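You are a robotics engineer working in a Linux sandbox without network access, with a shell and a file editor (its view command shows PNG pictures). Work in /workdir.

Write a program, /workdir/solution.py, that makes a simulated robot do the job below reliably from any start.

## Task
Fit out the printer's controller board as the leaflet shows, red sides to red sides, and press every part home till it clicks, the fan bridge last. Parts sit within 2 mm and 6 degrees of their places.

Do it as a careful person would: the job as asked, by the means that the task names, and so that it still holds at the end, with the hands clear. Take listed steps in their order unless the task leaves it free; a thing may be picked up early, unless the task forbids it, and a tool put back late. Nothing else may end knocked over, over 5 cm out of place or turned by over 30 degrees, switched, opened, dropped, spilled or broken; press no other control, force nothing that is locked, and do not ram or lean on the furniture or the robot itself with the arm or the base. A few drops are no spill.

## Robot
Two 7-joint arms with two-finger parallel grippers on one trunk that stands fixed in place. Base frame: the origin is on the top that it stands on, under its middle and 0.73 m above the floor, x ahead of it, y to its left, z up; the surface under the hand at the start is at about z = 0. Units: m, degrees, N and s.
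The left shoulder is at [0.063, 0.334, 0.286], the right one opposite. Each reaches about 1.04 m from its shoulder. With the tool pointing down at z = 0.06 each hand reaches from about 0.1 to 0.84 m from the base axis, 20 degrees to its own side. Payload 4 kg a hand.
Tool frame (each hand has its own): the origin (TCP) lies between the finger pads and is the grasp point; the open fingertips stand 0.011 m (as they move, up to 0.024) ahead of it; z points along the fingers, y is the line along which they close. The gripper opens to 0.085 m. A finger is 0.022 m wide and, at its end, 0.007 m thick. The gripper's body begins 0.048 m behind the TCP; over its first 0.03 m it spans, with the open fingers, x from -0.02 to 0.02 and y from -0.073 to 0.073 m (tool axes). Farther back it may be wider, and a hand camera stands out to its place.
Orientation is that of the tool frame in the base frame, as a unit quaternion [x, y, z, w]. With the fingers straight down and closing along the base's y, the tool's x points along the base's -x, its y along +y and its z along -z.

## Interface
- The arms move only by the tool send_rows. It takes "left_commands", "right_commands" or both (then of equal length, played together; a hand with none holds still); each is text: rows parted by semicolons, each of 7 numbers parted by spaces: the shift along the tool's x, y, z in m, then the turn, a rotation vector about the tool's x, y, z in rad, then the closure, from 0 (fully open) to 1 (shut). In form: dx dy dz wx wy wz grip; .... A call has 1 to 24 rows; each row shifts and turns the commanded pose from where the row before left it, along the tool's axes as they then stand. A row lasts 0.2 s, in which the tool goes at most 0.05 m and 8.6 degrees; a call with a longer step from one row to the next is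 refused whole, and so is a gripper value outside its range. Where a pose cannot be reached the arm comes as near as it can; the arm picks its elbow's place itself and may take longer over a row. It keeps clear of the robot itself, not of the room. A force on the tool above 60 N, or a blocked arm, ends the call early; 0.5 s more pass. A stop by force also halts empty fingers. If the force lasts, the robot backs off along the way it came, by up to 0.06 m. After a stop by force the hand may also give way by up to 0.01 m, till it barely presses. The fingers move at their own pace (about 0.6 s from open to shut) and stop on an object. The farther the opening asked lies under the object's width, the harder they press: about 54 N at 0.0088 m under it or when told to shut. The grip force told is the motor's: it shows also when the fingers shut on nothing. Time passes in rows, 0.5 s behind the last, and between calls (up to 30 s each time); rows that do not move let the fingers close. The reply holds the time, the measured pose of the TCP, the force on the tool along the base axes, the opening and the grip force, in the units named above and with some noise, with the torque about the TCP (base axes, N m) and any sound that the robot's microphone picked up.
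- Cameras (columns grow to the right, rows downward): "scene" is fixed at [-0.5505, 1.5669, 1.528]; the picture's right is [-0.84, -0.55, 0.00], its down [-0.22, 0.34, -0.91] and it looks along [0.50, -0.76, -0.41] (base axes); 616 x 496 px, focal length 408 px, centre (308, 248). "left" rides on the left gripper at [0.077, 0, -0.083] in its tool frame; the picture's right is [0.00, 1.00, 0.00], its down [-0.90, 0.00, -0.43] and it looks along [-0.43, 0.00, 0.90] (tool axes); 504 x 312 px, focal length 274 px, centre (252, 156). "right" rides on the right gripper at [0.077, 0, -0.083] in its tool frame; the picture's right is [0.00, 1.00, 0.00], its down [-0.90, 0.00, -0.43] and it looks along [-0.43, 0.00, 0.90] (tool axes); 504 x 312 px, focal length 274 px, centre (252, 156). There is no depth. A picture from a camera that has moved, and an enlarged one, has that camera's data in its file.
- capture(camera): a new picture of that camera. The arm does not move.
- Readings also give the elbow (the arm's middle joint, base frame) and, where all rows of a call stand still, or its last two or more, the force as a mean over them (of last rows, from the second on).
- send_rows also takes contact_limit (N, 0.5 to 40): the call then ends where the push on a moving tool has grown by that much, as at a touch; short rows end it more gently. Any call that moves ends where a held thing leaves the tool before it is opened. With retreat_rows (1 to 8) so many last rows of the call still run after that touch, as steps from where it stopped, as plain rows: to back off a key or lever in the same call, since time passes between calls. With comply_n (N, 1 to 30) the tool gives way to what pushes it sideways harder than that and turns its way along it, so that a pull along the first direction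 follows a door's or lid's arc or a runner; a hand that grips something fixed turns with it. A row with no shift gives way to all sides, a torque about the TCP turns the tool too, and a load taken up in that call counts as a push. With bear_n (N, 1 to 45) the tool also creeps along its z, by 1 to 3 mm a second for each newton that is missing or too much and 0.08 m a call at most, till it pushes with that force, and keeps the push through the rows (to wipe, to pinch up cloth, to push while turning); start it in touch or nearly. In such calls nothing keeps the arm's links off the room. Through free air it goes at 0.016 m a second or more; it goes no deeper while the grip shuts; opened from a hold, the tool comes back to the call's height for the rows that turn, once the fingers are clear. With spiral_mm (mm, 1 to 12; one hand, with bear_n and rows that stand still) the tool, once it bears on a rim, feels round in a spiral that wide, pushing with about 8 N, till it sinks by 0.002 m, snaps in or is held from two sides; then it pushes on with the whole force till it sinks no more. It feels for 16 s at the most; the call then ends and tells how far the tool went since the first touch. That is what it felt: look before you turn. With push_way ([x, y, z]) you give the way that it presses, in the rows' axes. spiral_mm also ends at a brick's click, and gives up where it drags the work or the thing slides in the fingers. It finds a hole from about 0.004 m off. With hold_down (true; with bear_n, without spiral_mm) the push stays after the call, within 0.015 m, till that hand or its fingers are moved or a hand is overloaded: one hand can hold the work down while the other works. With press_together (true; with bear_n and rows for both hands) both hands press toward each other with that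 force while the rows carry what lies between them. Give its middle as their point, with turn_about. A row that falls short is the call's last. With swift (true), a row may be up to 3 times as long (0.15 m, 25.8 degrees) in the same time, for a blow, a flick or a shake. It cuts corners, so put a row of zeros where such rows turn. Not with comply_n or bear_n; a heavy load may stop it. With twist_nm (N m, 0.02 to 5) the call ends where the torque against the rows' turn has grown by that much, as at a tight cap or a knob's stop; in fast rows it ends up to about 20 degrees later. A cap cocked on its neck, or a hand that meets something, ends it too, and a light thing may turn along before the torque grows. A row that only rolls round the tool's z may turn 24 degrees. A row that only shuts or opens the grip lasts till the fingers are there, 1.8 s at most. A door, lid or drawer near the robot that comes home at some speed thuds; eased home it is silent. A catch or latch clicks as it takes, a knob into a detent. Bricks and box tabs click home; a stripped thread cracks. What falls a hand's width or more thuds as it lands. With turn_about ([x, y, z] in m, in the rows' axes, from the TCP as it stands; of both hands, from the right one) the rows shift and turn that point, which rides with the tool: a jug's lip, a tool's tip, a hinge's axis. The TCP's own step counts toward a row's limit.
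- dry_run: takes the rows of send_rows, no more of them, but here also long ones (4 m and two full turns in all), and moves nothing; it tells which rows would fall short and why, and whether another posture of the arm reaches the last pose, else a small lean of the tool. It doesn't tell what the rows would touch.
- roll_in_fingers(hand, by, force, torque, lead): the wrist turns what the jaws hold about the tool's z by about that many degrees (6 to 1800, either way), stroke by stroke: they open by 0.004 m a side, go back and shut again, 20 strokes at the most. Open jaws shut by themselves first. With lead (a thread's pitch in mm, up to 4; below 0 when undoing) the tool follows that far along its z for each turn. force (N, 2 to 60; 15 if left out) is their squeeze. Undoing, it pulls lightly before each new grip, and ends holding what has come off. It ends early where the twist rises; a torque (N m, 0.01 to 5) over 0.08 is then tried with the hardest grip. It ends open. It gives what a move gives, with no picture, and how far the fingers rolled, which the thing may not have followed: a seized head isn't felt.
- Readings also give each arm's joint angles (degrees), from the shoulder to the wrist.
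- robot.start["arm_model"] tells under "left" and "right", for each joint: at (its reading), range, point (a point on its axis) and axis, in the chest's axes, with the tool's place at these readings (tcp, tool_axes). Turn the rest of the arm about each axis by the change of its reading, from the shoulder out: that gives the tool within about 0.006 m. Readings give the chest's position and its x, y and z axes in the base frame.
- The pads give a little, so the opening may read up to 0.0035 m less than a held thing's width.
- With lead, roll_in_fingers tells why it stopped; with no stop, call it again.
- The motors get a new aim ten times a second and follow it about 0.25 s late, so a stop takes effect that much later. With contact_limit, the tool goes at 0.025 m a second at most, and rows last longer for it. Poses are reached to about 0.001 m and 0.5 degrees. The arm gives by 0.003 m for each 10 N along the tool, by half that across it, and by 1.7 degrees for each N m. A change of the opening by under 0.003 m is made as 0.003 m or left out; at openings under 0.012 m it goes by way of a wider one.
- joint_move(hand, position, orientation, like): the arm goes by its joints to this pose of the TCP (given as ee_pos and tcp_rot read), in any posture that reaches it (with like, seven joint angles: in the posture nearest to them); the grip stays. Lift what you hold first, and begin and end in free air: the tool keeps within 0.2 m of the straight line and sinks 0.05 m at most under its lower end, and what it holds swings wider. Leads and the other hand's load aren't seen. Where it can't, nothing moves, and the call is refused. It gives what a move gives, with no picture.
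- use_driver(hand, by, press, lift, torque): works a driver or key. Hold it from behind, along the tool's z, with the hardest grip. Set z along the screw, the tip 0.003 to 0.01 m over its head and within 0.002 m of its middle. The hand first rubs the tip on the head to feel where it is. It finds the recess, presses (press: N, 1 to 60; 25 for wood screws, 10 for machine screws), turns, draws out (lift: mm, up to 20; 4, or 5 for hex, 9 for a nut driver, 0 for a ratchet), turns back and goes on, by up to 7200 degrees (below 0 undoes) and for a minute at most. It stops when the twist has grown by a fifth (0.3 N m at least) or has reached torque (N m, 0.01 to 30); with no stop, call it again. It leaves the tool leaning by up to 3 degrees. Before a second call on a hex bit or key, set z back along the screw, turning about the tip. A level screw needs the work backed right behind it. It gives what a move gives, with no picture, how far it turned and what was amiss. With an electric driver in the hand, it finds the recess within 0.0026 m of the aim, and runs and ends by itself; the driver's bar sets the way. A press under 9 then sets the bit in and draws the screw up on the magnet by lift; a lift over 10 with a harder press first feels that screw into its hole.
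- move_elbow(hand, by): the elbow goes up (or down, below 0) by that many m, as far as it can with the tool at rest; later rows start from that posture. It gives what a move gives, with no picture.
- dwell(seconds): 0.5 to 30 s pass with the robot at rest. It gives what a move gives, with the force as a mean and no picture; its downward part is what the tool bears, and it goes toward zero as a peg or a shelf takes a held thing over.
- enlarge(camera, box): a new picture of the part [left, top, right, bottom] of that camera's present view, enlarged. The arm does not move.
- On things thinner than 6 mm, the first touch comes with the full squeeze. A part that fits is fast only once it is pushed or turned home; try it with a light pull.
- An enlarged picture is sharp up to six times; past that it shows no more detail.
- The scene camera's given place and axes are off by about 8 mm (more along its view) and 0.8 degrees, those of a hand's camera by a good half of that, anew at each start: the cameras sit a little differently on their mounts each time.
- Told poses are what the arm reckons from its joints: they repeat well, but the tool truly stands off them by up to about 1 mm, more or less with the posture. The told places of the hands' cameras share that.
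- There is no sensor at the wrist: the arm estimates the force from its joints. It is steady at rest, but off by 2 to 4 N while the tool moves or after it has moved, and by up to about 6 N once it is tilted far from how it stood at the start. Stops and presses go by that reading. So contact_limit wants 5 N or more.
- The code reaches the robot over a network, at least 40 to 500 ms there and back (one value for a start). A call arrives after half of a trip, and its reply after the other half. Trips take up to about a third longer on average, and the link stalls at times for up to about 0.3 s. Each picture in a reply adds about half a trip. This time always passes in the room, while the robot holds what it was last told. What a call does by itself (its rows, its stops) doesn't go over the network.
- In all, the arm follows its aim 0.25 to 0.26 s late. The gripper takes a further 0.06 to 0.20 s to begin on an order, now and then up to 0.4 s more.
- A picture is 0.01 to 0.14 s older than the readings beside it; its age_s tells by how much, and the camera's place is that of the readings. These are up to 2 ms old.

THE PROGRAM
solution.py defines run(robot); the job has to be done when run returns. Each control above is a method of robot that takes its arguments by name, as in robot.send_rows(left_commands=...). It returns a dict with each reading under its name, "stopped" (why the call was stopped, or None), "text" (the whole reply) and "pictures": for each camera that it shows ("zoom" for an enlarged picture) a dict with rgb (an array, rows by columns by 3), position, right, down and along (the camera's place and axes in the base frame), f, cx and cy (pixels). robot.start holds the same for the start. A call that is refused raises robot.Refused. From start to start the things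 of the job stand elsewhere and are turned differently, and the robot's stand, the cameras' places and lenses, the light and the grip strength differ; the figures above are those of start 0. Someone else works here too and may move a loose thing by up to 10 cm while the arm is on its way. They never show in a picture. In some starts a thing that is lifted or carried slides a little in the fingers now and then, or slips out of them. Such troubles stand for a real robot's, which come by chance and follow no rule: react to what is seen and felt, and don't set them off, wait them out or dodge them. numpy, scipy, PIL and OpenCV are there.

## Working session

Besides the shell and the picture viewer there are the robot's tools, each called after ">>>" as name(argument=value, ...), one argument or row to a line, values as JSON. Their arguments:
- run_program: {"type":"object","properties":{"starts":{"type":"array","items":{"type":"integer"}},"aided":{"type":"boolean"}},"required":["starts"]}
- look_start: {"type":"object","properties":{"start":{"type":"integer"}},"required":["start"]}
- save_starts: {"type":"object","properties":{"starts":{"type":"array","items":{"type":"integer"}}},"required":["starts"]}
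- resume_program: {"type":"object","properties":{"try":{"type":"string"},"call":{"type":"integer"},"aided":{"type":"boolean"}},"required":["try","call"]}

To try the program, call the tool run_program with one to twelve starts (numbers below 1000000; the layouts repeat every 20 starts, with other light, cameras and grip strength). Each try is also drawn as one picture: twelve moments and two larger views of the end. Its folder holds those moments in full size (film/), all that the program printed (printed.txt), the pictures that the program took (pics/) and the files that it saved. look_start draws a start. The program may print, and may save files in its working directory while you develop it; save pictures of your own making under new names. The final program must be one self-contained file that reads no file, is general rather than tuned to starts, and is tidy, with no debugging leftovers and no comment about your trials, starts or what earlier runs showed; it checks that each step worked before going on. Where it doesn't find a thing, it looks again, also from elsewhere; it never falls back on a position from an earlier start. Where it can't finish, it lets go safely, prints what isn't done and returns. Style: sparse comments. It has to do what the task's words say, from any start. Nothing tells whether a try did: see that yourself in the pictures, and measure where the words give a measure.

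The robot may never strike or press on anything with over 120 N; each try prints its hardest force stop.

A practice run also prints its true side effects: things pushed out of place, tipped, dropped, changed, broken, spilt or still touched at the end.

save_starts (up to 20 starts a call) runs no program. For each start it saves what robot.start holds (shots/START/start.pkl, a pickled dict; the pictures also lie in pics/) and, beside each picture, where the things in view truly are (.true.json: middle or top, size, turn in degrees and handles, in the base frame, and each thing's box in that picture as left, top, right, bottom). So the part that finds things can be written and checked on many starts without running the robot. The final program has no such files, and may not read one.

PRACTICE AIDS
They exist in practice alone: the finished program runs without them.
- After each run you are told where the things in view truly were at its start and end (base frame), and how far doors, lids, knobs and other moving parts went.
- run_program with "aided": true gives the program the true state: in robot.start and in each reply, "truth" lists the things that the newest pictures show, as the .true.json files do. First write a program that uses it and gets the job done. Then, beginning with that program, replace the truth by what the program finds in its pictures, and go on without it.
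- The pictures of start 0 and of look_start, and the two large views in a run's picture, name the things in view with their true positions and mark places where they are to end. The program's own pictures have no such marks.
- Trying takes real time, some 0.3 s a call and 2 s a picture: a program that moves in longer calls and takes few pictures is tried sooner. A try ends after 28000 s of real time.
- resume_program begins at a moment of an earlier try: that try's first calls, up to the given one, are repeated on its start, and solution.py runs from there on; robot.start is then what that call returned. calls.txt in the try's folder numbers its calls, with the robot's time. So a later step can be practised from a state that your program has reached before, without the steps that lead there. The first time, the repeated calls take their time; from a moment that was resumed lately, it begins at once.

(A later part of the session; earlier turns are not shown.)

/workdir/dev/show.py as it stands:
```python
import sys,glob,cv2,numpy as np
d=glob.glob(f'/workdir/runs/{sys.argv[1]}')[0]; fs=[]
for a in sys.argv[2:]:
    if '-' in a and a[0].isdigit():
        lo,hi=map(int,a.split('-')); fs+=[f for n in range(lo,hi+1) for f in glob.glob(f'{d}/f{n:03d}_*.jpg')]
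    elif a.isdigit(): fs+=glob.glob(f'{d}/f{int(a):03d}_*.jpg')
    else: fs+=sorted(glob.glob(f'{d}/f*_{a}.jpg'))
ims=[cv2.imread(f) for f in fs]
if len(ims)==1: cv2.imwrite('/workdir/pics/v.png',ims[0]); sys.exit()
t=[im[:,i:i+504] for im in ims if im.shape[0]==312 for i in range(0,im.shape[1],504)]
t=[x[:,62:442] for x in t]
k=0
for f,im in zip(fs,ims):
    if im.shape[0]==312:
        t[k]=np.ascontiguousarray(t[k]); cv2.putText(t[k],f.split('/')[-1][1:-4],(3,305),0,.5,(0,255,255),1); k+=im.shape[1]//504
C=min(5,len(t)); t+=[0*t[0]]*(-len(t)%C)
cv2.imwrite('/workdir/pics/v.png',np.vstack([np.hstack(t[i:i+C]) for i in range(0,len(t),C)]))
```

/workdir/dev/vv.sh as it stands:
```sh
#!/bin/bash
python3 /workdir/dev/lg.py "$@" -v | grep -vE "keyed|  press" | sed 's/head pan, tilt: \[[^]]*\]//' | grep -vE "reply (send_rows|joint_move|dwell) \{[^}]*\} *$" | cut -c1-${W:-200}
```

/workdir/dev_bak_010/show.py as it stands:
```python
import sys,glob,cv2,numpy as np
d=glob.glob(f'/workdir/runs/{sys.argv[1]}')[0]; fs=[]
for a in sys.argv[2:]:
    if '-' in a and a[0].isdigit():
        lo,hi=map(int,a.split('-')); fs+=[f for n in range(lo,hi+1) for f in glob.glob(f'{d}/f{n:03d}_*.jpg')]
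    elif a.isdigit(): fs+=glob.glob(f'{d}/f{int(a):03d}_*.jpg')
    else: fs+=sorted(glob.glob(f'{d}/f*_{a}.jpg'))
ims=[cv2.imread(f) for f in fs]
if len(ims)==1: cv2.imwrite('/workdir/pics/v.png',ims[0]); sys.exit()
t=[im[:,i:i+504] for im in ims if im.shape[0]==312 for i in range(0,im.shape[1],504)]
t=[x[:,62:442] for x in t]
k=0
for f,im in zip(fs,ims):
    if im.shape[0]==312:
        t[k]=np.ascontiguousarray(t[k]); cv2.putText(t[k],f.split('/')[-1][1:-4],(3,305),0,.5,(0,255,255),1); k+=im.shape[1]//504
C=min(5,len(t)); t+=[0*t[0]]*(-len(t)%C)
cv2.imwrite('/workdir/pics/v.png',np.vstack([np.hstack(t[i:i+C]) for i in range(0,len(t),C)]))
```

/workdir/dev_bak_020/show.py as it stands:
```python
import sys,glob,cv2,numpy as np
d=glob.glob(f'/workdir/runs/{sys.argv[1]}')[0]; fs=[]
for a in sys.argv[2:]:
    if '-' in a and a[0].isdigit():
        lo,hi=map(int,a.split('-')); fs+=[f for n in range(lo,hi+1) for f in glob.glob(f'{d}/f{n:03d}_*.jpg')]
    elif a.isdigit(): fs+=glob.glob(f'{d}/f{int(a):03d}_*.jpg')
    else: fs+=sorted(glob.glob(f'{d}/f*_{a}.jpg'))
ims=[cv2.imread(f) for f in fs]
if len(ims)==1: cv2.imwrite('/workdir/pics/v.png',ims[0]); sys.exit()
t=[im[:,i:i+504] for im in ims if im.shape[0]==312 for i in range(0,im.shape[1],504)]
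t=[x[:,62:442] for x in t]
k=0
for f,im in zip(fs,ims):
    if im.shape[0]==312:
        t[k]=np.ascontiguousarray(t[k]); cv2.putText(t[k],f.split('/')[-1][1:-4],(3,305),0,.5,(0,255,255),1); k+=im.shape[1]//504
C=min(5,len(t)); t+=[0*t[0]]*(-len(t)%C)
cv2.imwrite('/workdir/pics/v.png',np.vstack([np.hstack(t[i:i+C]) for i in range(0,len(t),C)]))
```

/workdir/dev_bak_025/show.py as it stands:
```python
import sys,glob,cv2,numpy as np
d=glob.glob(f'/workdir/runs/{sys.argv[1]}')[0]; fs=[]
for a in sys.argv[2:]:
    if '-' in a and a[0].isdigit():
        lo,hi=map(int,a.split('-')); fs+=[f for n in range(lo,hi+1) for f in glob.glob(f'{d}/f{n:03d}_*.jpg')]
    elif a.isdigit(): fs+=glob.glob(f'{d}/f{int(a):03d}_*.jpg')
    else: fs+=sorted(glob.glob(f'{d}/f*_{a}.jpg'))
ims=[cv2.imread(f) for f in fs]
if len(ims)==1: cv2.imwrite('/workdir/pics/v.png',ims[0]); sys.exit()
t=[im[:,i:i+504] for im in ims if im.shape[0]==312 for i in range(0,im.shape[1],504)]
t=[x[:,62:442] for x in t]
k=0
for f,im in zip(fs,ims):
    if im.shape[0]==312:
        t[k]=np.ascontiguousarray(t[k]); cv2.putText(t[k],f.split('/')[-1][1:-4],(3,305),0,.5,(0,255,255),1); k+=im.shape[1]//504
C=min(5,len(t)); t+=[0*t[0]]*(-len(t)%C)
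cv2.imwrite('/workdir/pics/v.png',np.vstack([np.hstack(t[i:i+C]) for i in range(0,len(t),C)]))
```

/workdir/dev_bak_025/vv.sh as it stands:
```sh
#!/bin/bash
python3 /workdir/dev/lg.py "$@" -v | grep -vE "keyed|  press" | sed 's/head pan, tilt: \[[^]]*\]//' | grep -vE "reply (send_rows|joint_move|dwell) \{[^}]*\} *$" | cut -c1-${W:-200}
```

```bash
cd /workdir && sed -n 108,140p runs/027_start11/log.txt | cut -c1-210; echo; sed -n 178,200p runs/027_start11/log.txt | cut -c1-210; echo; sed -n 200,222p runs/027_start12/log.txt | cut -c1-210; python3 /tmp/slips.py 027 | cut -c1-200
```

```text
[356 650s] register left 0.67 [ 0.158 -0.071 -0.293]
[357 650s] register right 0.73 [-0.363  0.025 -0.828]
[357 650s] #24 held blue driver 0.75 change [ 0.309 -0.236  0.021  0.057 -0.006  0.036]
[361 656s] aligned blue driver left 
[361 656s]   press [-0.859  0.052  8.027] [0. 0. 0.] 0
[362 657s]   press [ 0.141 -0.048  7.227] [-0.1  0.8  0.7] 0
[363 658s]   press [0.441 0.152 6.227] [-0.2  0.9  2.8] 0
[364 659s]   press [0.341 0.252 5.927] [0.8 1.2 4.3] 0
[365 660s]   press [0.341 0.152 5.927] [-0.2  1.9  9.1] 0
[366 662s]   press [0.341 0.152 5.927] [-0.5  2.7 11.1] 0
[367 663s]   press [0.241 0.052 5.827] [-1.2  3.6 15.5] 0
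[368 664s]   press [ 0.141 -0.048  5.727] [-1.9  4.7 19.3] 0
[369 665s]   press [ 0.141 -0.148  5.827] [-2.6  6.1 24. ] 0
[370 666s]   press [ 0.041 -0.148  5.727] [-3.1  5.  25.6] 0
[371 667s]   press [-0.259 -0.148  5.527] [-3.9  6.1 29.8] 0
[372 668s]   press [-0.359  0.152  5.227] [-4.5  7.6 33.8] 0
[373 670s]   press [-0.459  0.152  4.927] [-5.2  6.7 35.6] 0
[374 671s]   press [-0.659 -0.348  3.027] [-6.1  5.9 36.3] 0
[375 672s]   press [-0.659 -0.648  2.327] [-5.4  6.7 39.2] 0
[376 673s]   press [-0.759 -0.648  2.327] [-4.7  5.7 41.5] 0
[377 674s]   press [-0.759 -0.648  2.327] [-4.6  6.2 43.4] 0
[378 675s]   press [-0.759 -0.548  2.127] [-5.7  5.4 47.2] 0
[379 676s]   reply send_rows {} head pan, tilt: [-11.7, 63.5] | heard: snap | stopped in row 3 (left hand): the force on the tool passed its limit at 69 N (the readings are from after the stop); the commanded p
[380 678s]   reply send_rows {} head pan, tilt: [-11.7, 63.5]
[382 679s] register left 0.8 [ 0.211 -0.012 -0.087]
[383 679s] register right 0.76 [-0.354  0.089 -0.832]
[383 679s] #25 seated blue driver 0.79 change [-0.033  0.005 -0.357  0.121  0.554 -0.245]
[397 702s] keyed 365.7744 274.5343
[397 702s] #26 inspect gold driver 0.79 change [ 0.161  0.41   0.275 -0.291 -0.142 -0.236]
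[397 702s] plan gold driver [0.342 0.131 0.007] 5.1 left 0.0203 0.0293 12.8034 True
[409 733s] #27 pick gold driver 0.88 change [-0.117 -0.087  0.194  0.056 -0.056  0.164]
[414 741s] touched left False 0.0 -0.7618
[415 742s] grip left 0.0203 0.0203 18.0 [0.067 0.391 0.669]

[500 884s]   reply send_rows {} head pan, tilt: [-11.7, 63.5]
[501 885s] grip right 0.0189 0.0189 17.7 [ 0.608 -0.24  -0.213]
[504 888s] #36 held red fuse 0.84 change [ 0.122 -0.315 -0.369 -0.585  0.185  0.018]
[505 899s] lay red fuse right [ 0.154 -0.065  0.003]
[517 922s] #37 inspect red fuse 0.87 change [  0.291   0.599   0.724  -0.314  -2.185 179.508]
[517 922s] plan red fuse [ 0.155 -0.066  0.002] 10.2 right 0.0182 0.0272 4.1632 True
[521 935s] #38 pick red fuse 0.86 change [ 0.236  0.195  0.011  0.023 -0.106  0.267]
[526 943s]   reply send_rows {'contact_limit': 6} head pan, tilt: [-11.7, 63.5] | stopped in row 9 (right hand): the force on the tool changed by as much as was asked; the commanded pose now lies on the row's l
[526 943s] touched right True 0.005 -0.9506
[527 944s]   reply send_rows {} head pan, tilt: [-11.7, 63.5]
[528 946s]   reply send_rows {} head pan, tilt: [-11.7, 63.5] | stopped in row 3 (right hand): the held thing left the tool; the commanded pose is now the measured one
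[528 946s] grip right 0.0182 0.0147 0.6 [ 0.373  0.253 -2.279]
[529 947s]   reply send_rows {} head pan, tilt: [-11.7, 63.5]
[530 948s] TROUBLE the right hand did not get hold of the red fuse
[537 959s] #39 inspect red fuse 0.87 change [-1.608  0.128 -0.224  0.578  0.895  0.073]
[537 959s] plan red fuse [ 0.154 -0.066  0.002] 10.3 left 0.0182 0.0272 3.5467 True
[549 984s] #40 pick red fuse 0.85 change [ 0.095  0.18  -0.073 -0.057 -0.094  0.194]
[554 992s]   reply send_rows {'contact_limit': 6} head pan, tilt: [-11.7, 63.5] | stopped in row 9 (left hand): the force on the tool changed by as much as was asked; the commanded pose now lies on the row's li
[554 992s] touched left True 0.005 -1.5379
[555 993s]   reply send_rows {} head pan, tilt: [-11.7, 63.5]
[556 994s] grip left 0.0182 0.0184 16.5 [-0.106 -1.027  0.449]
[559 998s] #41 held red fuse 0.84 change [-0.324  0.009  0.647  0.717 -0.308 -0.074]
[559 998s] meeting 118 24

[526 930s] #41 seated red fuse 0.83 change [ 0.314  0.055  0.009 -0.441 -0.869 -0.24 ]
[537 963s] #42 inspect blue fuse 0.92 change [ 0.197 -1.443 -0.151  0.35  -0.373 -0.199]
[537 963s] plan blue fuse [ 0.14  -0.163  0.002] 10.5 left 0.0182 0.0272 2.7363 True
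[548 985s] #43 pick blue fuse 0.89 change [-0.078  0.288 -0.608  0.287  0.046  0.098]
[553 993s]   reply send_rows {'contact_limit': 6} head pan, tilt: [14.6, 61.3] | stopped in row 8 (left hand): the force on the tool changed by as much as was asked; the commanded pose now lies on the row's lin
[553 993s] touched left True 0.005 -0.9583
[554 994s]   reply send_rows {} head pan, tilt: [14.6, 61.3]
[555 995s] grip left 0.0182 0.0183 18.7 [ 0.041 -0.048 -0.34 ]
[558 999s] #44 held blue fuse 0.78 change [ 0.104  0.8    0.29  -0.109  0.034 -0.156]
[558 999s] meeting 83 24
[562 1006s]   reply send_rows {} head pan, tilt: [14.6, 61.3] | heard: thud | stopped in row 1 (left hand): the held thing left the tool; the commanded pose is now the measured one
[563 1009s]   reply joint_move {'hand': 'right'} head pan, tilt: [14.6, 61.3]
[568 1015s] #45 held blue fuse 0.28 change [-0.074 -2.053 -0.406  0.758  0.009 -0.121]
[569 1017s] TROUBLE the blue fuse is not in the left hand as it should be
[603 1093s] holder 21286.9525 [ 0.285 -0.115  0.   ]
[603 1093s] holder 16906.0671 [0.256 0.281 0.   ]
[643 1144s] spot [0.315 0.197 0.005] green 3.9 [0.99 0.99 1.   1.  ] plug 0.8229 214.9258
[643 1144s] spot [0.311 0.281 0.032] gold 3.27 [0.94 0.92 0.94] stick 0.9777 120.9216
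[643 1144s] spot [ 0.243 -0.211  0.005] blue 1.86 [0.99 0.96 0.08] blue fuse 0.8622 121.1214
[643 1144s] spot [ 0.397 -0.045  0.013] red 1.06 [0.49 0.53 0.46 0.45] relay 0.8361 100.8344
[643 1144s] spot [0.225 0.061 0.005] blue 0.38 [0.   0.   0.46 0.74] blue fuse 0.8181 1.1986
[643 1144s] spot [0.273 0.159 0.005] red 0.24 [0.14 0.15 0.11 0.12] red fuse 0.4338 6.4157
[643 1144s] spot [0.303 0.153 0.013] red 0.23 [0.07 0.05 0.09 0.08] red fuse 0.4579 4.5333
/027_start11 picks 20
   not held 528
/027_start12 picks 19
   562 blue fuse left rows thud F 17.8 since grip 12 s dur 0.7 [ 274. -165.  100.] [ 274. -165.  101.] z [-4. -7. -6.] -> [[244, -208, 1]]
s/027_start2 picks 39
   161 blue driver right jm  F 46.5 since grip 17 s dur 2.3 [276.  46. 114.] [281. 127. 116.] z [ -3.   0. -10.] -> [[365, 185, 11], [161, 387, 13], [231, 35, 11]]
   372 blue driver left rows  F 46.4 since grip 22 s dur 2.9 [287. 189. 119.] [286. 189.  73.] z [  0.  -0. -10.] -> [[160, 387, 13], [327, 192, 12]]
   714 gold driver right jm  F 18.1 since grip 5 s dur 5.6 [378.  89. 100.] [375.  34. 106.] z [  1.   1. -10.] -> [[256, 41, 11]]
   816 gold driver right jm  F 18.6 since grip 5 s dur 3.1 [274.  41. 108.] [274.  35. 123.] z [-3.  0. -9.] -> [[215, 48, 8]]
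   1378 relay left jm thud F 18.0 since grip 8 s dur 2.1 [176. -45. 110.] [208. -63. 109.] z [  0.  -3. -10.] -> [[242, -78, 12]]
   1607 plug right jm thud F 47.4 since grip 18 s dur 1.8 [192. -96. 160.] [202. -39. 158.] z [-7.  4. -6.] -> [[159, -122, 11]]
   1730 plug right jm  F 47.0 since grip 26 s dur 2.5 [235. 103. 135.] [228. 151. 123.] z [ -0.  -0. -10.] -> [[264, 151, 23]]
   1864 plug left jm thud F 47.0 since grip 23 s dur 1.4 [259. 143. 200.] [254. 151. 188.] z [ -2.   0. -10.] -> [[143, 159, 7]]
   1997 plug right jm  F 17.8 since grip 5 s dur 4.0 [154. 226. 102.] [289.  82. 129.] z [ -3.   1. -10.] -> [[247, 111, 19]]
s/027_start7 picks 20
s/027_start8 picks 20
s/027_start9 picks 23
```

```bash
cd /workdir && cat > /tmp/pr.py <<'EOF'
import glob,re,sys,os,numpy as np
for run in sorted(sum((glob.glob(f'/workdir/runs/{r}_*') for r in sys.argv[1:]),[])):
    out=[];cur=None
    for l in open(run+'/log.txt'):
        if ' aligned ' in l:
            cur=[l.split('aligned')[1].split()[0:2],[]]; out.append(cur)
        elif '  press ' in l and cur:
            v=[float(x) for x in re.findall(r'-?\d+\.?\d*',l.split('press')[1])]; cur[1].append(v)
    s=[]
    for n,v in out:
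        v=np.array(v); pre=v[v[:,6]==0]
        s.append(f"{n[0][:2]}{n[1][0]}:{pre[:,5].max():.0f}/{np.hypot(pre[:,3],pre[:,4]).max():.0f}/{v[:,5].max():.0f}")
    print(os.path.basename(run),' '.join(s))
EOF
python3 /tmp/pr.py 020 021 025 027
```

```text
020_start0 bld:16/2/19 bld:16/6/18 bld:15/4/18 god:15/4/15 ref:13/5/15 blf:40/8/40 rer:50/9/50 pll:14/2/14 stl:26/5/26 brr:20/3/24
020_start1 bld:22/6/22 bld:20/3/23 bld:18/4/19 god:20/3/22 ref:23/3/23 blf:12/3/13 rel:32/6/34 plr:24/6/24 str:10/2/15 brr:34/7/39
020_start13 bld:18/3/18 bld:24/6/27 bld:28/6/32 god:24/4/24 ref:12/2/14 blf:13/5/14 rel:26/4/31 pll:24/5/24 stl:16/2/16 brr:25/5/31
020_start19 bld:23/6/26 bld:14/3/16 bld:22/4/22 god:15/2/17 ref:17/2/18 blf:12/3/16 rel:27/4/28 plr:28/6/28 str:15/4/16 brl:17/5/24
021_start10 bld:26/5/28 bld:16/4/20 bld:18/4/18 god:18/5/20 ref:14/3/17 blf:12/4/15 rer:28/5/28 pll:26/7/26 str:26/4/26 brr:22/5/30
021_start15 bld:27/2/27 bld:14/4/14 bld:37/11/37 god:13/2/16 ref:20/6/20 blf:11/5/11 rer:48/8/48 pll:24/2/25 stl:23/3/25 brl:16/3/24
021_start17 bld:17/2/20 bld:22/4/25 bld:19/4/20 god:13/4/15 blf:20/2/22 rel:24/6/27 plr:28/6/28 str:25/4/26
021_start2 bld:13/6/14 bld:19/5/21 god:20/6/20 ref:19/5/20 blf:22/7/22 rer:30/7/32 plr:19/5/19 stl:12/2/18
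021_start3 bld:21/5/21 bld:14/2/14 bld:13/4/16 god:16/3/17 ref:11/2/18 blf:12/5/18 plr:21/3/21 str:35/5/35
025_start17 bld:17/3/19 bld:17/4/18 bld:23/5/24 god:14/4/14 ref:13/3/14 blf:16/2/19 rel:22/4/28 plr:24/3/24 str:31/6/31 brr:16/5/23
025_start2 bld:12/3/14 bld:25/2/28 bld:18/3/19 ref:21/5/22 blf:22/6/24 rer:50/8/50 plr:24/7/24 stl:14/3/14
025_start3 bld:19/5/19 bld:12/4/13 bld:28/7/28 god:15/4/17 ref:10/3/17 rer:34/6/37 plr:22/2/22 str:32/5/32 blf:13/2/17 brr:31/7/34
025_start5 bld:23/4/26 bld:16/2/17 bld:14/4/16 god:50/7/50 ref:11/2/16 blf:20/4/23 rer:26/6/29 plr:14/2/14 stl:12/3/18 brr:23/4/28
025_start6 bld:12/1/17 bld:26/5/26 bld:24/5/24 god:24/4/28 ref:19/5/20 blf:13/1/15 rel:22/5/27 pll:14/1/14 stl:18/2/19 brr:32/7/38
027_start11 bld:17/4/21 bld:12/2/14 bld:47/9/47 god:27/5/28 ref:14/3/15 blf:20/3/22 rer:23/4/25 pll:12/2/12 str:32/5/32 brr:29/4/36
027_start12 bld:30/5/30 bld:21/3/22 bld:16/3/17 god:26/6/26 ref:11/2/14 blf:16/3/18 rel:35/4/35 pll:29/5/29 stl:30/7/30 brr:30/8/34
027_start2 bld:10/3/15 bld:28/3/31 bld:17/5/19 god:20/3/22 ref:21/6/21 blf:23/7/26 rer:27/7/30 pll:18/3/18 str:19/6/19 brr:32/7/36
027_start7 bld:17/2/17 bld:14/2/14 bld:16/3/18 god:25/5/26 ref:19/5/21 blf:15/2/16 rel:31/6/31 plr:13/4/18 str:28/4/30 brr:31/5/36
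027_start8 bld:15/5/17 bld:52/7/52 bld:9/2/10 god:20/7/20 ref:23/7/25 blf:20/6/21 rer:27/7/30 plr:31/8/31 stl:30/4/30 brl:31/4/36
027_start9 bld:24/7/24 bld:25/7/25 bld:16/2/20 god:25/2/25 ref:28/8/28 blf:35/8/35 rer:25/8/25 plr:17/4/17 stl:11/2/20 brl:28/4/37
```

```bash
cd /workdir && cat > /tmp/pr2.py <<'EOF'
import glob,re,sys,os,numpy as np
for run,k in (('025_start5',3),('027_start8',1),('025_start2',5),('021_start15',6),('020_start0',6)):
    L=open(f'/workdir/runs/{run}/log.txt').read().splitlines()
    idx=[i for i,l in enumerate(L) if ' aligned ' in l][k]
    print(run, [l for l in L[idx-8:idx] if 'held' in l][-1][:120])
    rows=[]
    for l in L[idx:idx+60]:
        if '  press' in l:
            v=[float(x) for x in re.findall(r'-?\d+\.?\d*',l.split('press')[1])]; rows.append(f"{v[2]:.1f}:{v[5]:.0f}{'*' if v[6] else ''}")
        elif 'inspect' in l: break
        elif any(w in l for w in ('seated','no click','pushed','held','limit')):
            print('   ',' '.join(rows)); rows=[]; print('   ',l[:150])
EOF
python3 /tmp/pr2.py
```

```text
025_start5 [427 843s] #32 held gold driver 0.71 change [ 0.065 -0.093 -0.166 -0.066  0.179 -0.327]
    8.1:0 7.2:-0 6.4:2 5.8:3 5.2:5 5.1:9 5.1:15 5.0:17 5.0:22 4.7:26 4.5:29 4.2:34 2.9:35 1.5:35 1.4:38 1.3:44 1.1:48 1.0:50
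    [451 872s] #33 held gold driver 0.52 change [ 1.04   0.063  1.458  0.888 -3.353 -0.265]
    
    [451 872s] no click [ 2.078  0.091  2.599  1.089 -3.491 -0.246]
    
    [455 877s] #34 seated gold driver 0.73 change [ 0.296  0.531  4.446  1.574 -0.056 -0.195]
027_start8 [281 576s] #16 held blue driver 0.74 change [-0.151 -0.338  0.008 -0.485 -0.175 -0.079]
    8.4:0 7.1:1 6.7:4 5.8:7 5.7:11 5.6:18 5.4:25 5.3:30 4.6:36 3.1:37 1.4:36 1.3:43 1.1:46 0.7:52
    [304 609s] #17 seated blue driver 0.83 change [ 0.205  0.127  0.081  1.119  0.038 -0.546]
025_start2 [1521 2778s] #98 held relay 0.79 change [-0.089 -0.008  0.058  0.335 -0.076  0.691]
    9.4:0 8.2:0 7.9:2 7.4:4 7.1:6 6.7:8 6.4:10 6.1:13 5.9:15 5.5:18 4.9:20 4.5:22 4.2:24 3.4:26 3.1:28 2.3:28 2.2:30 -0.1:30 -0.1:32 -0.1:36 -0.2:38 -0.2:42 -0.3:43 -0.3:46 -0.4:50
    [1552 2813s] #99 held relay 0.71 change [ 0.357 -0.088 -0.287 -0.014  0.721  0.232]
    
    [1552 2813s] no click [-2.143 -0.024 -0.677 -0.06   1.099  0.675]
    
    [1556 2817s] #100 seated relay 0.7 change [-0.437 -0.102 -1.009 -0.565 -0.303  0.259]
021_start15 [808 1785s] #69 held relay 0.74 change [ 0.11  -0.158  0.064 -0.118 -0.18   0.113]
    9.0:0 7.9:0 7.7:2 7.2:4 6.8:6 6.2:8 6.2:10 5.8:12 5.5:16 5.3:18 4.8:19 4.4:21 3.7:23 3.2:26 3.0:27 2.4:28 1.5:30 1.5:34 0.1:34 0.1:37 -0.0:40 -0.1:41 -0.1:44 -0.2:47 -0.3:48
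    [839 1828s] #70 held relay 0.6 change [ 0.343 -0.358  1.084  0.014 -2.1   -0.799]
    
    [839 1828s] no click [-2.22  -0.271  0.888  0.069 -1.541 -0.396]
    
    [843 1833s] #71 seated relay 0.75 change [-0.508 -0.337  1.466 -0.216 -3.488  0.429]
020_start0 [1017 1816s] #75 held relay 0.74 change [-0.042  0.076 -0.087 -0.219  0.347  0.048]
    9.8:0 8.6:1 8.0:2 7.6:4 7.4:5 7.0:6 6.4:9 6.2:12 6.0:14 5.6:17 5.5:20 5.4:22 4.6:24 4.4:26 3.7:29 3.4:31 2.9:33 0.7:32 -0.2:33 -0.2:36 -0.3:40 -0.3:41 -0.3:44 -0.5:47 -0.6:50
    [1048 1850s] #76 held relay 0.77 change [ 0.968 -0.528  1.577 -0.557 -2.121 -0.082]
    
    [1048 1850s] no click [-1.052 -0.055  1.011 -0.762 -1.542 -0.222]
    
    [1052 1854s] #77 seated relay 0.83 change [-0.245 -0.255  0.821 -0.173 -4.346  0.032]
```

```bash
cd /workdir && dev/vv.sh 025_start2 1470 1595 | grep -v register | cut -c1-170 | head -40; python3 dev/show.py 025_start2 96-100
```

```text
1474 touched left False 0.0 -0.1839
1475 grip left 0.022 0.0219 17.0 [0.134 0.33 0.083]
1478 #94 held relay 0.7 change [-0.1 -0.2 -0.0 0.1 -0.0 0.0]
1478 meeting 104 24
1486 #95 held relay 0.7 change [-0.0 0.7 -0.3 0.5 -0.1 0.1]
1491 touched right False 0.0 -0.0233
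1492 grip right 0.0159 0.0156 46.5 [-0.644 -0.377 -0.139]
1497 #96 held relay 0.8 change [ 0.2 -0.0 -0.0 -0.6 -0.3 -0.1]
1512 watch 90 60 0.8754
1515 #97 held relay 0.8 change [ 2.1 -0.1 -1.6 0.3 0.0 0.1]
1521 #98 held relay 0.7 change [-0.0 -0.0 0.0 0.3 -0.0 0.6]
1525 aligned relay right 
1550  eased [ 0.075 2.204 -0.372] [ 1. -1.1 0.5]
1552 #99 held relay 0.7 change [ 0.3 -0.0 -0.2 -0.0 0.7 0.2]
1552 no click [-2.143 -0.024 -0.677 -0.06 1.099 0.675]
1556 #100 seated relay 0.7 change [-0.4 -0.1 -1.0 -0.5 -0.3 0.2]
1581  reply send_rows {} heard: snap
1583  eased [ 0.951 -1.116 0.54 ] [0.9 1.6 1.3]
1591 #101 inspect relay 0.7 change [-0.0 -0.0 0.3 -1.8 -2.5 0.2]
1591 pushed True [-0.088 -0.041 0.388 -1.866 -2.557 0.218]
```

View /workdir/pics/v.png

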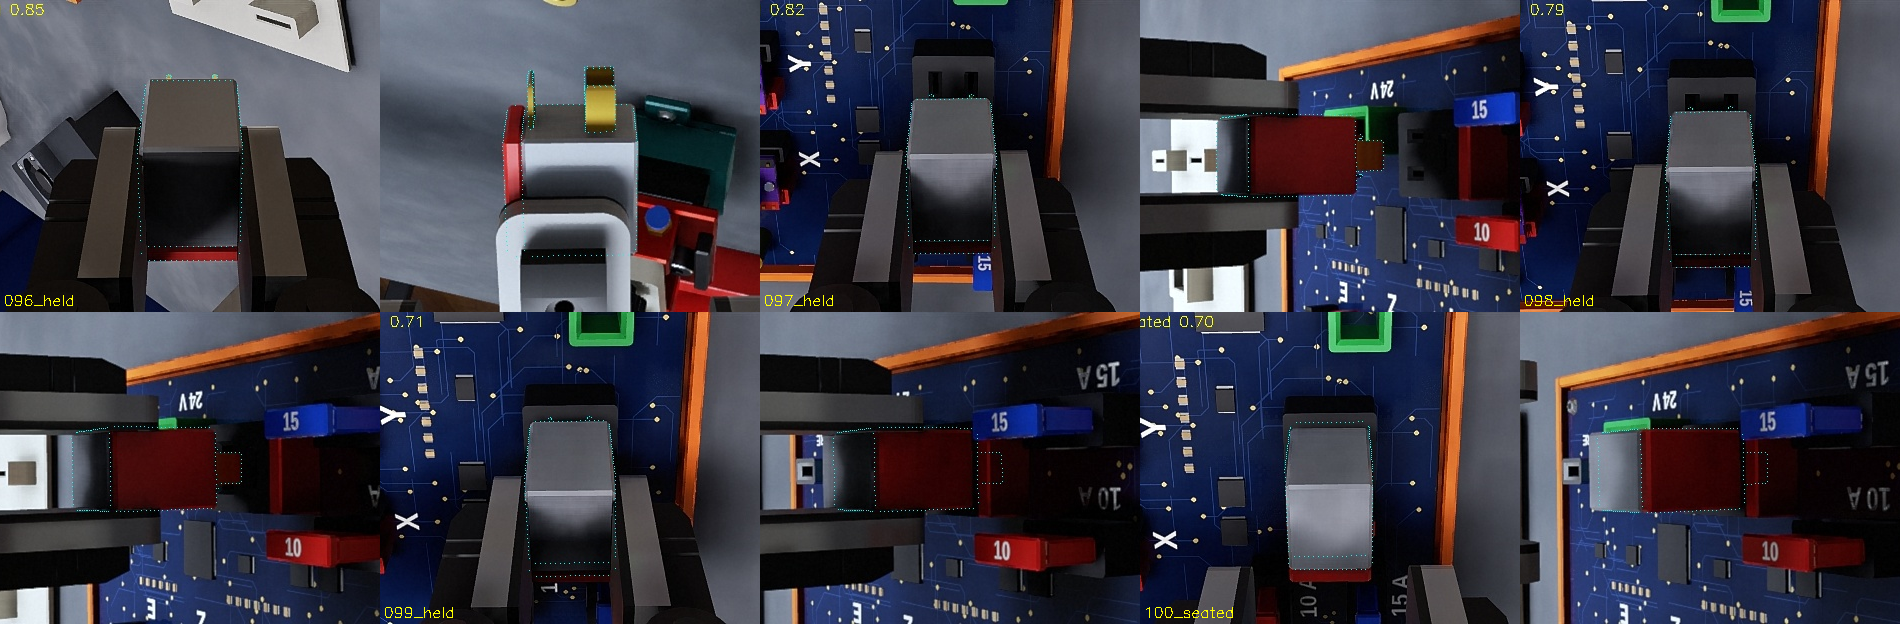

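```bash
cd /workdir && cat dev/e_edges.py && python3 - <<'EOF'
import cv2,numpy as np
a=cv2.imread('runs/025_start2/f097_held.jpg'); print(a.shape)
w=a.shape[1]//2
im=np.hstack([a[40:312,160:350],a[60:280,w+100:w+400].repeat(1,0)[:0].reshape(0,300,3) if 0 else a[20:292,w+100:w+400]])
im=cv2.resize(im,None,fx=3.2,fy=3.2,interpolation=cv2.INTER_CUBIC)
im=(255*(im/255.)**0.6).astype(np.uint8)
cv2.imwrite('pics/v.png',im)
EOF
```

```text
# ---------------------------------------------------------------- pictures and edge fitting

PICTURE, FOCAL = np.array([504.0, 312.0]), 273.9


class View:
    """One picture of a hand's camera, with the fingers that may hide things in it."""

    def __init__(self, arms, hand, picture):
        self.hand, self.mounts, self.rgb, self.f = hand, arms.mount, picture["rgb"], picture["f"]
        self.centre = np.array([picture["cx"], picture["cy"]]) - 0.5
        self.size = np.array(self.rgb.shape[1::-1])
        axes = np.array([picture[k] for k in ("right", "down", "along")]).T
        self.told = pose(picture["position"], Rotation.from_matrix(axes).as_matrix())
        self.fingers = [(finger_shape(arms.opening(h)), arms.tool(h)) for h in HANDS]
        self.gain, self.nudge = arms.gain[hand], np.zeros(6)
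        self.smooth = cv2.GaussianBlur(np.sqrt(self.rgb.astype(np.float32) / 255), (0, 0), 0.9)

    @property
    def pose(self):
        return self.told @ self.mounts[self.hand]

    def project(self, points, camera=None):
        Q = apply(inv(self.pose if camera is None else camera), points)
        return self.f * Q[..., :2] / np.maximum(Q[..., 2:], 0.01) + self.centre

    def rays(self, pixels):
        xy = (np.asarray(pixels) - self.centre) / self.f
        return np.concatenate([xy, np.ones(xy.shape[:-1] + (1,))], -1) @ self.pose[:3, :3].T

    def on_level(self, pixels, z):
        eye, rays = self.pose[:3, 3], self.rays(pixels)
        return eye + rays * (z - eye[2]) / np.minimum(rays[..., 2:], -1e-3)

    def inside(self, pixels, border=0):
        return ((pixels >= border) & (pixels <= self.size - 1 - border)).all(-1)

    def hidden(self, points, others=()):
        eye, covered = self.pose[:3, 3], np.zeros(len(points), bool)
        for shape, T in [*self.fingers, *others]:
            covered |= shape.cast(apply(inv(T), eye), (points - eye) @ T[:3, :3]).min(0) < 0.997
        return covered


def find_edges(view, camera, shape, T, reach, others):
    """Model edge samples, the planes through the camera in which the picture shows them, and their weights."""
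    index = shape.outline(apply(inv(T), camera[:3, 3]))
    points = apply(T, shape.points[index])
    pixels, scale = view.project(points, camera), view.f / np.maximum(apply(inv(camera), points)[:, 2], 0.01)
    along = view.project(points + 1e-4 * shape.tangents[index] @ T[:3, :3].T, camera) - pixels
    keep = view.inside(pixels, 3) & (np.linalg.norm(along, axis=1) > 0.3e-4 * scale) & ~view.hidden(points, others)
    if not keep.any():
        return index[:0], np.zeros((0, 3)), np.zeros(0), 1.0
    index, pixels, along, scale = index[keep], pixels[keep], unit(along[keep]), np.median(scale[keep])
    across, span = along[:, ::-1] * [1, -1], int(max(3, np.ceil(2 * reach * scale)))
    steps = np.arange(-span - 1, span + 2)
    grids = [(pixels[:, None] + steps[:, None] * across[:, None] + t * along[:, None]).astype(np.float32) for t in (-1.5, 0, 1.5)]
    profile = sum(cv2.remap(view.smooth, g[..., 0], g[..., 1], cv2.INTER_LINEAR, borderMode=cv2.BORDER_REPLICATE) for g in grids) / 3
    slope, steps = np.linalg.norm(profile[:, 2:] - profile[:, :-2], axis=2), steps[2:-2]
    peaks = slope[:, 1:-1] * ((slope[:, 1:-1] >= slope[:, :-2]) & (slope[:, 1:-1] >= slope[:, 2:]))
    rows, k = np.arange(len(index)), (np.sqrt(peaks) * np.exp(-0.5 * (steps / (reach * scale + 1)) ** 2)).argmax(1)
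    a, b, c = slope[rows, k], slope[rows, k + 1], slope[rows, k + 2]
    offset = steps[k] + np.clip(0.5 * (a - c) / np.minimum(a - 2 * b + c, -1e-6), -0.5, 0.5)
    found = (pixels + offset[:, None] * across - view.centre) / view.f
    planes = unit(np.c_[across, -(across * found).sum(1)])
    return index, planes, np.clip((peaks[rows, k] - 0.015) / 0.07, 0, 1), 1 / scale


def fit_edges(shape, T, views, reaches, slack=(3, 3, 3, 15, 15, 15), others=(), wander=0.6, calibrate=False):
    """Refine a pose (slack in mm and degrees); gives it, as the first view has it, and the share of edges borne out."""
    stances = []
    for view in views:
        view.stance = next((i for i, S in enumerate(stances) if np.abs(S - view.told).max() < 0.001), len(stances))
        stances += [view.told] * (view.stance == len(stances))
    spread = np.r_[slack, [4, 4, 4, 0.6, 0.6, 0.6] * 2, np.tile(wander * np.repeat([1, 0.2], 3), len(stances))].reshape(-1, 6) * np.repeat([MM, np.pi / 180], 3)
    spread[1:4] *= 1 if calibrate else 1e-3
    state, support = np.zeros_like(spread), 0.0
    for view in views if calibrate else ():
        state[3 + view.stance] = view.nudge
    for reach in np.array(reaches) * MM:
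        H, g, good, seen = np.diag(spread.ravel() ** -2), (state / spread ** 2).ravel(), 0.0, 1e-9
        S = T @ twist(state[0])
        for view in views:
            blocks = [0, 1 + HANDS.index(view.hand), 3 + view.stance]
            camera = view.pose @ twist(state[blocks[1]] + state[blocks[2]])
            index, planes, weight, pixel = find_edges(view, camera, shape, S, reach, others)
            relative, local = inv(camera) @ S, shape.points[index]
            points, normals = apply(relative, local), planes @ relative[:3, :3]
            miss, own = (points * planes).sum(1), -np.c_[planes, np.cross(points, planes)]
            J = np.c_[normals @ twist(state[0])[:3, :3].T, np.cross(local, normals), own, own]
            good, seen = good + weight @ np.exp(-0.5 * (miss / (0.15 * MM + 0.5 * pixel)) ** 2), seen + len(index)
            weight = weight / (1 + (miss / (0.4 * reach + 0.4 * pixel)) ** 2) / (0.3 * MM + 1.5 * pixel + 0.5 * reach) ** 2
            columns = (6 * np.array(blocks)[:, None] + np.arange(6)).ravel()
            H[np.ix_(columns, columns)] += J.T @ (J * weight[:, None])
            g[columns] += J.T @ (weight * miss)
        state, support = state - np.linalg.solve(H, g).reshape(-1, 6), good / seen
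    if calibrate:
        for hand, change in zip(HANDS, state[1:3]):
            views[0].mounts[hand] = views[0].mounts[hand] @ twist(change)
    return T @ twist(state[0]), support

(312, 1008, 3)
```

View /workdir/pics/v.png

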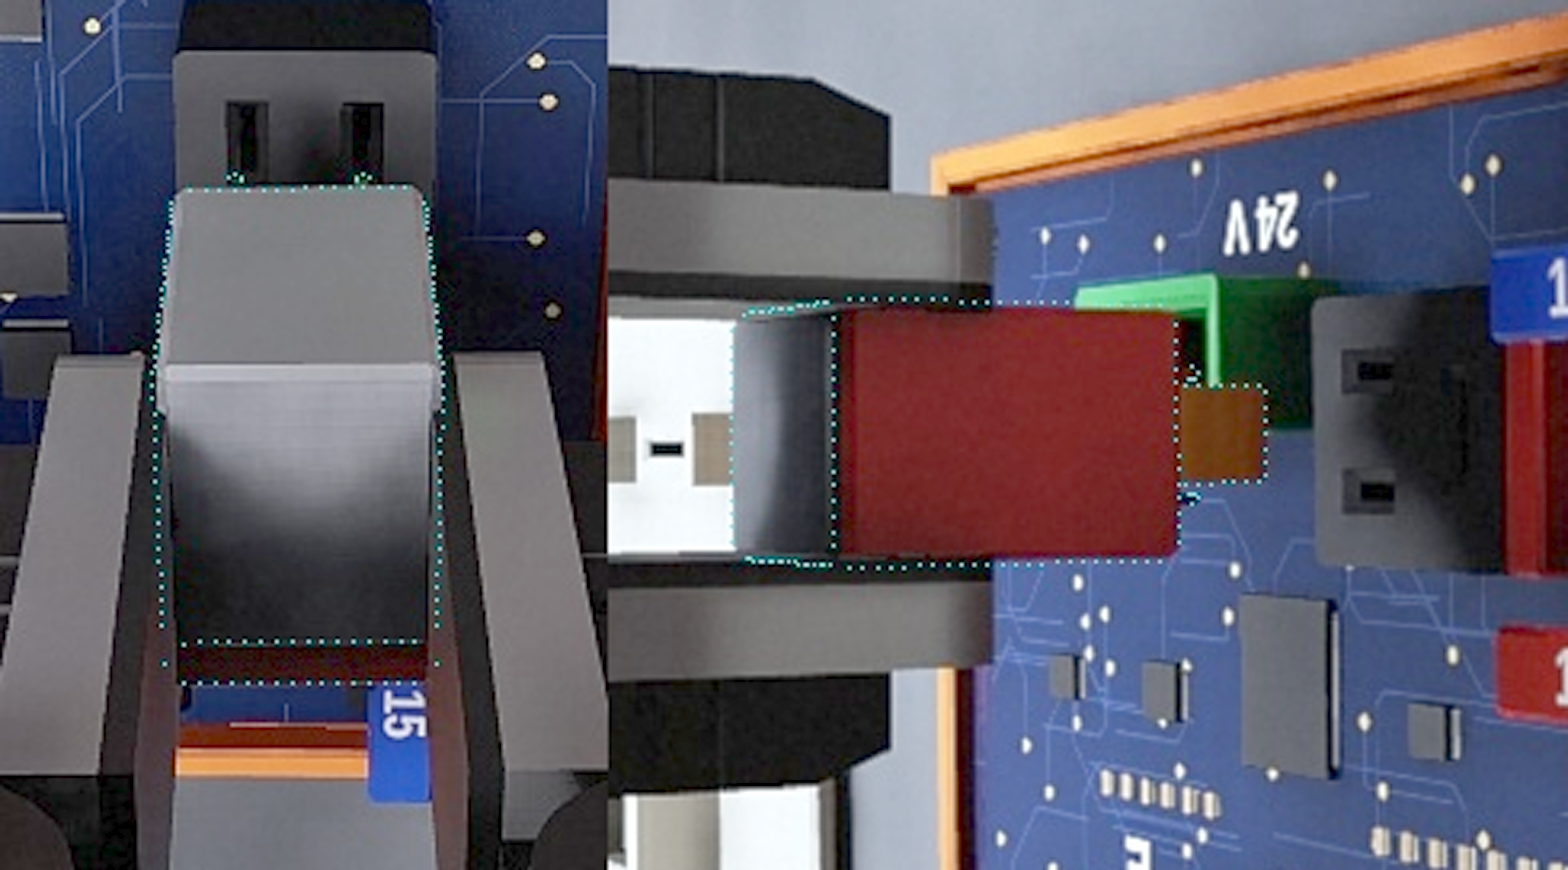

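```bash
cd /workdir && cat > /tmp/pr3.py <<'EOF'
import glob,re,sys,os,numpy as np
def presses(run):
    out=[];cur=None
    for l in open(run+'/log.txt'):
        if ' aligned ' in l:
            cur=[l.split('aligned')[1].strip(),[]]; out.append(cur)
        elif 'eased' in l: cur=None
        elif '  press ' in l and cur:
            cur[1].append([float(x) for x in re.findall(r'-?\d+\.?\d*',l.split('press')[1])])
    return [(n,np.array(v)) for n,v in out]
if __name__=='__main__':
  for run in sorted(sum((glob.glob(f'/workdir/runs/{r}_*') for r in sys.argv[2:]),[])):
    for n,v in presses(run):
        if n.startswith(sys.argv[1]):
            k=np.linspace(2,len(v)-1,5).astype(int)
            print(os.path.basename(run)[4:],n.split()[-1][:1],len(v),'C' if v[-1,6] else '-',' | '.join(f"{r[0]:.1f} {r[1]:.1f} {r[2]:.1f} F {r[3]:.0f} {r[4]:.0f} {r[5]:.0f}" for r in v[k]))
EOF
python3 /tmp/pr3.py relay 020 021 025 027; python3 /tmp/pr3.py gold 025 027
```

```text
start0 r 25 - 0.1 -0.1 8.0 F 1 0 2 | 0.2 -0.0 6.2 F -1 -5 12 | 0.1 0.3 4.4 F -2 -6 26 | 0.3 1.3 -0.2 F -2 -4 33 | 0.5 0.9 -0.6 F -4 -6 50
start1 l 15 C 0.3 -0.2 8.0 F 1 1 3 | 0.3 -0.3 6.2 F 0 2 12 | 0.1 -0.1 5.8 F -1 4 22 | 0.4 0.0 4.7 F -2 5 32 | -0.1 -0.1 -0.0 F -3 5 34
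start13 l 13 C -0.0 0.1 7.9 F 0 -0 3 | 0.1 0.0 6.7 F -0 0 8 | -0.2 -0.1 4.9 F -2 2 19 | 0.1 -0.1 4.0 F -2 3 26 | -0.1 0.0 0.2 F -4 3 31
start19 l 14 C -0.3 -0.3 7.9 F 0 -1 1 | -0.4 -0.2 7.0 F -0 -0 5 | -0.2 -0.3 5.7 F -2 1 13 | -0.5 -0.3 4.5 F -2 3 23 | 0.0 -0.2 0.1 F -2 4 28
start10 r 13 C 0.2 -0.1 7.5 F -2 -0 4 | 0.3 0.0 6.1 F -1 -1 8 | 0.3 0.2 4.8 F -3 -2 18 | 0.1 0.0 3.8 F -4 -4 26 | 0.2 -0.2 -0.1 F -4 -3 28
start15 r 25 - -0.1 -0.4 7.7 F 1 -1 2 | -0.2 -0.4 5.8 F -2 -5 12 | -0.1 1.4 3.2 F -3 -6 26 | 0.1 1.9 0.1 F -3 -4 34 | -0.1 1.7 -0.3 F -4 -7 48
start17 l 13 C 0.2 0.2 7.5 F -0 1 4 | 0.3 0.3 6.1 F 1 3 9 | 0.0 0.4 4.7 F -0 6 18 | 0.2 0.3 3.6 F 0 5 24 | 0.0 0.6 0.3 F -1 4 27
start2 r 18 C 0.2 -0.2 7.6 F 1 -1 2 | 0.0 0.1 6.2 F 1 -4 8 | 0.0 -0.2 4.9 F -0 -6 19 | 0.0 -0.1 3.6 F -1 -6 28 | -0.3 -0.2 -0.2 F -2 -6 32
start17 l 14 C 0.2 -0.1 7.6 F -1 -2 2 | 0.1 0.0 6.5 F -2 -1 5 | -0.0 0.0 4.9 F -3 2 14 | -0.2 0.0 2.9 F -3 3 22 | 0.3 -0.1 -0.1 F -1 5 28
start2 r 25 - 0.1 0.0 7.9 F 1 -1 2 | 0.3 0.2 6.1 F -0 -4 13 | 0.2 1.2 3.4 F -1 -5 26 | 0.1 2.1 -0.1 F -1 -5 32 | -0.0 1.9 -0.4 F -3 -8 50
start3 r 15 C -0.0 0.2 7.8 F -1 -1 3 | -0.2 0.2 6.2 F -1 -3 11 | -0.1 0.2 4.9 F -2 -3 22 | -0.2 0.2 3.5 F -3 -5 32 | -0.3 0.9 -0.2 F -5 -3 37
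start5 r 14 C -0.1 -0.4 7.4 F -1 -3 5 | 0.3 -0.7 5.9 F -1 -2 9 | 0.2 -0.7 4.7 F -2 -5 17 | 0.1 -0.7 3.5 F -3 -6 26 | 0.2 -0.5 -0.2 F -2 -5 29
start6 l 13 C -0.0 -0.5 8.0 F -0 1 1 | -0.0 0.0 6.6 F -2 -1 5 | -0.0 -0.2 4.9 F -3 1 15 | 0.2 -0.1 3.1 F -4 1 22 | -0.3 0.0 0.1 F -3 2 27
start11 r 13 C -0.1 0.2 7.4 F 2 -1 2 | -0.1 -0.1 6.5 F 0 -2 6 | -0.1 -0.1 4.7 F -1 -4 17 | -0.1 -0.1 3.4 F -0 -4 22 | 0.1 -0.1 -0.1 F -1 -5 25
start12 l 14 C 0.0 -0.2 7.7 F 0 -0 4 | 0.1 -0.2 6.8 F -1 0 8 | 0.2 -0.1 5.8 F -2 2 20 | -0.1 -0.4 4.3 F -2 4 31 | 0.0 -0.1 0.2 F -4 4 35
start2 r 17 C -0.1 0.2 7.9 F -2 -0 1 | -0.1 0.1 6.4 F -2 -3 8 | 0.1 0.2 5.2 F -4 -5 19 | -0.1 -0.0 4.4 F -4 -6 25 | -0.2 0.1 -0.2 F -4 -5 30
start7 l 15 C 0.1 -0.0 8.0 F 0 -0 0 | 0.2 -0.0 6.1 F -1 2 8 | -0.1 -0.2 5.7 F -2 4 19 | 0.2 -0.1 4.2 F -3 4 26 | 0.1 0.2 -0.3 F -2 5 30
start8 r 17 C 0.1 -0.5 8.0 F -1 -1 3 | -0.1 -0.2 6.2 F 0 -4 9 | 0.0 -0.3 5.3 F -1 -6 18 | -0.1 -0.7 4.1 F -3 -7 25 | 0.0 -0.7 0.2 F -4 -6 30
start9 r 16 C 0.1 -0.3 7.5 F -0 0 2 | 0.3 0.1 6.0 F -0 -2 7 | 0.2 -0.1 5.3 F -1 -4 14 | 0.2 -0.1 3.6 F -2 -6 21 | 0.0 -0.2 -0.5 F -2 -5 24
start17 l 10 C 0.2 -0.1 6.4 F 1 1 3 | 0.2 -0.1 5.9 F 0 1 4 | 0.3 -0.1 5.2 F -0 3 10 | 0.2 0.0 3.5 F -0 4 14 | 0.3 0.0 0.3 F -1 4 14
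start3 l 11 C 0.2 -0.3 6.2 F -1 1 2 | 0.2 -0.1 5.3 F -1 2 6 | 0.1 -0.4 3.8 F -2 3 11 | -0.1 -0.3 2.9 F -2 3 15 | -0.1 -0.1 0.0 F -2 2 17
start5 l 18 - 0.2 -0.2 6.4 F -0 -4 2 | 0.5 -0.0 5.1 F -0 -2 9 | 0.1 -0.1 4.7 F -3 2 26 | -0.4 -0.6 1.5 F -4 3 35 | -0.5 -0.6 1.0 F -5 5 50
start6 l 12 C 0.1 0.1 6.8 F -1 0 2 | 0.4 0.1 5.6 F -1 1 7 | 0.1 0.2 4.8 F -2 2 16 | 0.1 0.2 3.5 F -3 2 20 | -0.1 -0.1 0.0 F -4 4 28
start11 r 12 C -0.5 -0.0 6.8 F 0 0 5 | -0.4 -0.1 5.6 F -2 0 12 | -0.2 -0.1 5.5 F -3 -1 20 | 0.3 0.1 5.0 F -3 -3 27 | 0.5 -0.1 -0.1 F -1 -5 28
start12 l 11 C 0.4 -0.2 6.6 F -0 0 3 | 0.4 -0.1 5.8 F -1 2 8 | 0.3 -0.1 5.7 F -3 4 19 | -0.2 -0.3 5.1 F -4 3 26 | -0.4 -0.2 -0.0 F -3 3 20
start2 l 11 C -0.2 -0.2 6.7 F 0 -2 3 | 0.1 -0.2 5.5 F -0 -0 7 | 0.2 -0.2 4.2 F 1 -2 12 | 0.1 -0.1 2.9 F 0 -0 20 | -0.2 -0.2 -0.1 F -1 -0 22
start7 r 12 C -0.2 -0.1 6.6 F -1 -2 4 | -0.2 -0.2 5.3 F -2 -2 8 | 0.3 -0.1 4.7 F -3 -4 15 | 0.3 -0.0 3.6 F -4 -4 22 | 0.4 0.1 -0.2 F -2 -3 26
start8 r 14 C 0.2 -0.3 6.8 F 1 1 2 | 0.1 -0.1 5.4 F 0 -2 6 | 0.3 -0.1 4.7 F -1 -3 13 | 0.4 -0.3 3.0 F -2 -6 19 | 0.0 -0.3 -0.5 F -1 -5 20
start9 l 12 C 0.2 -0.2 7.0 F 1 -0 1 | 0.3 -0.0 5.8 F 2 -1 6 | 0.1 -0.1 5.2 F 1 -0 13 | 0.4 0.1 3.9 F -0 0 20 | 0.2 -0.2 -0.0 F -1 2 25
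```

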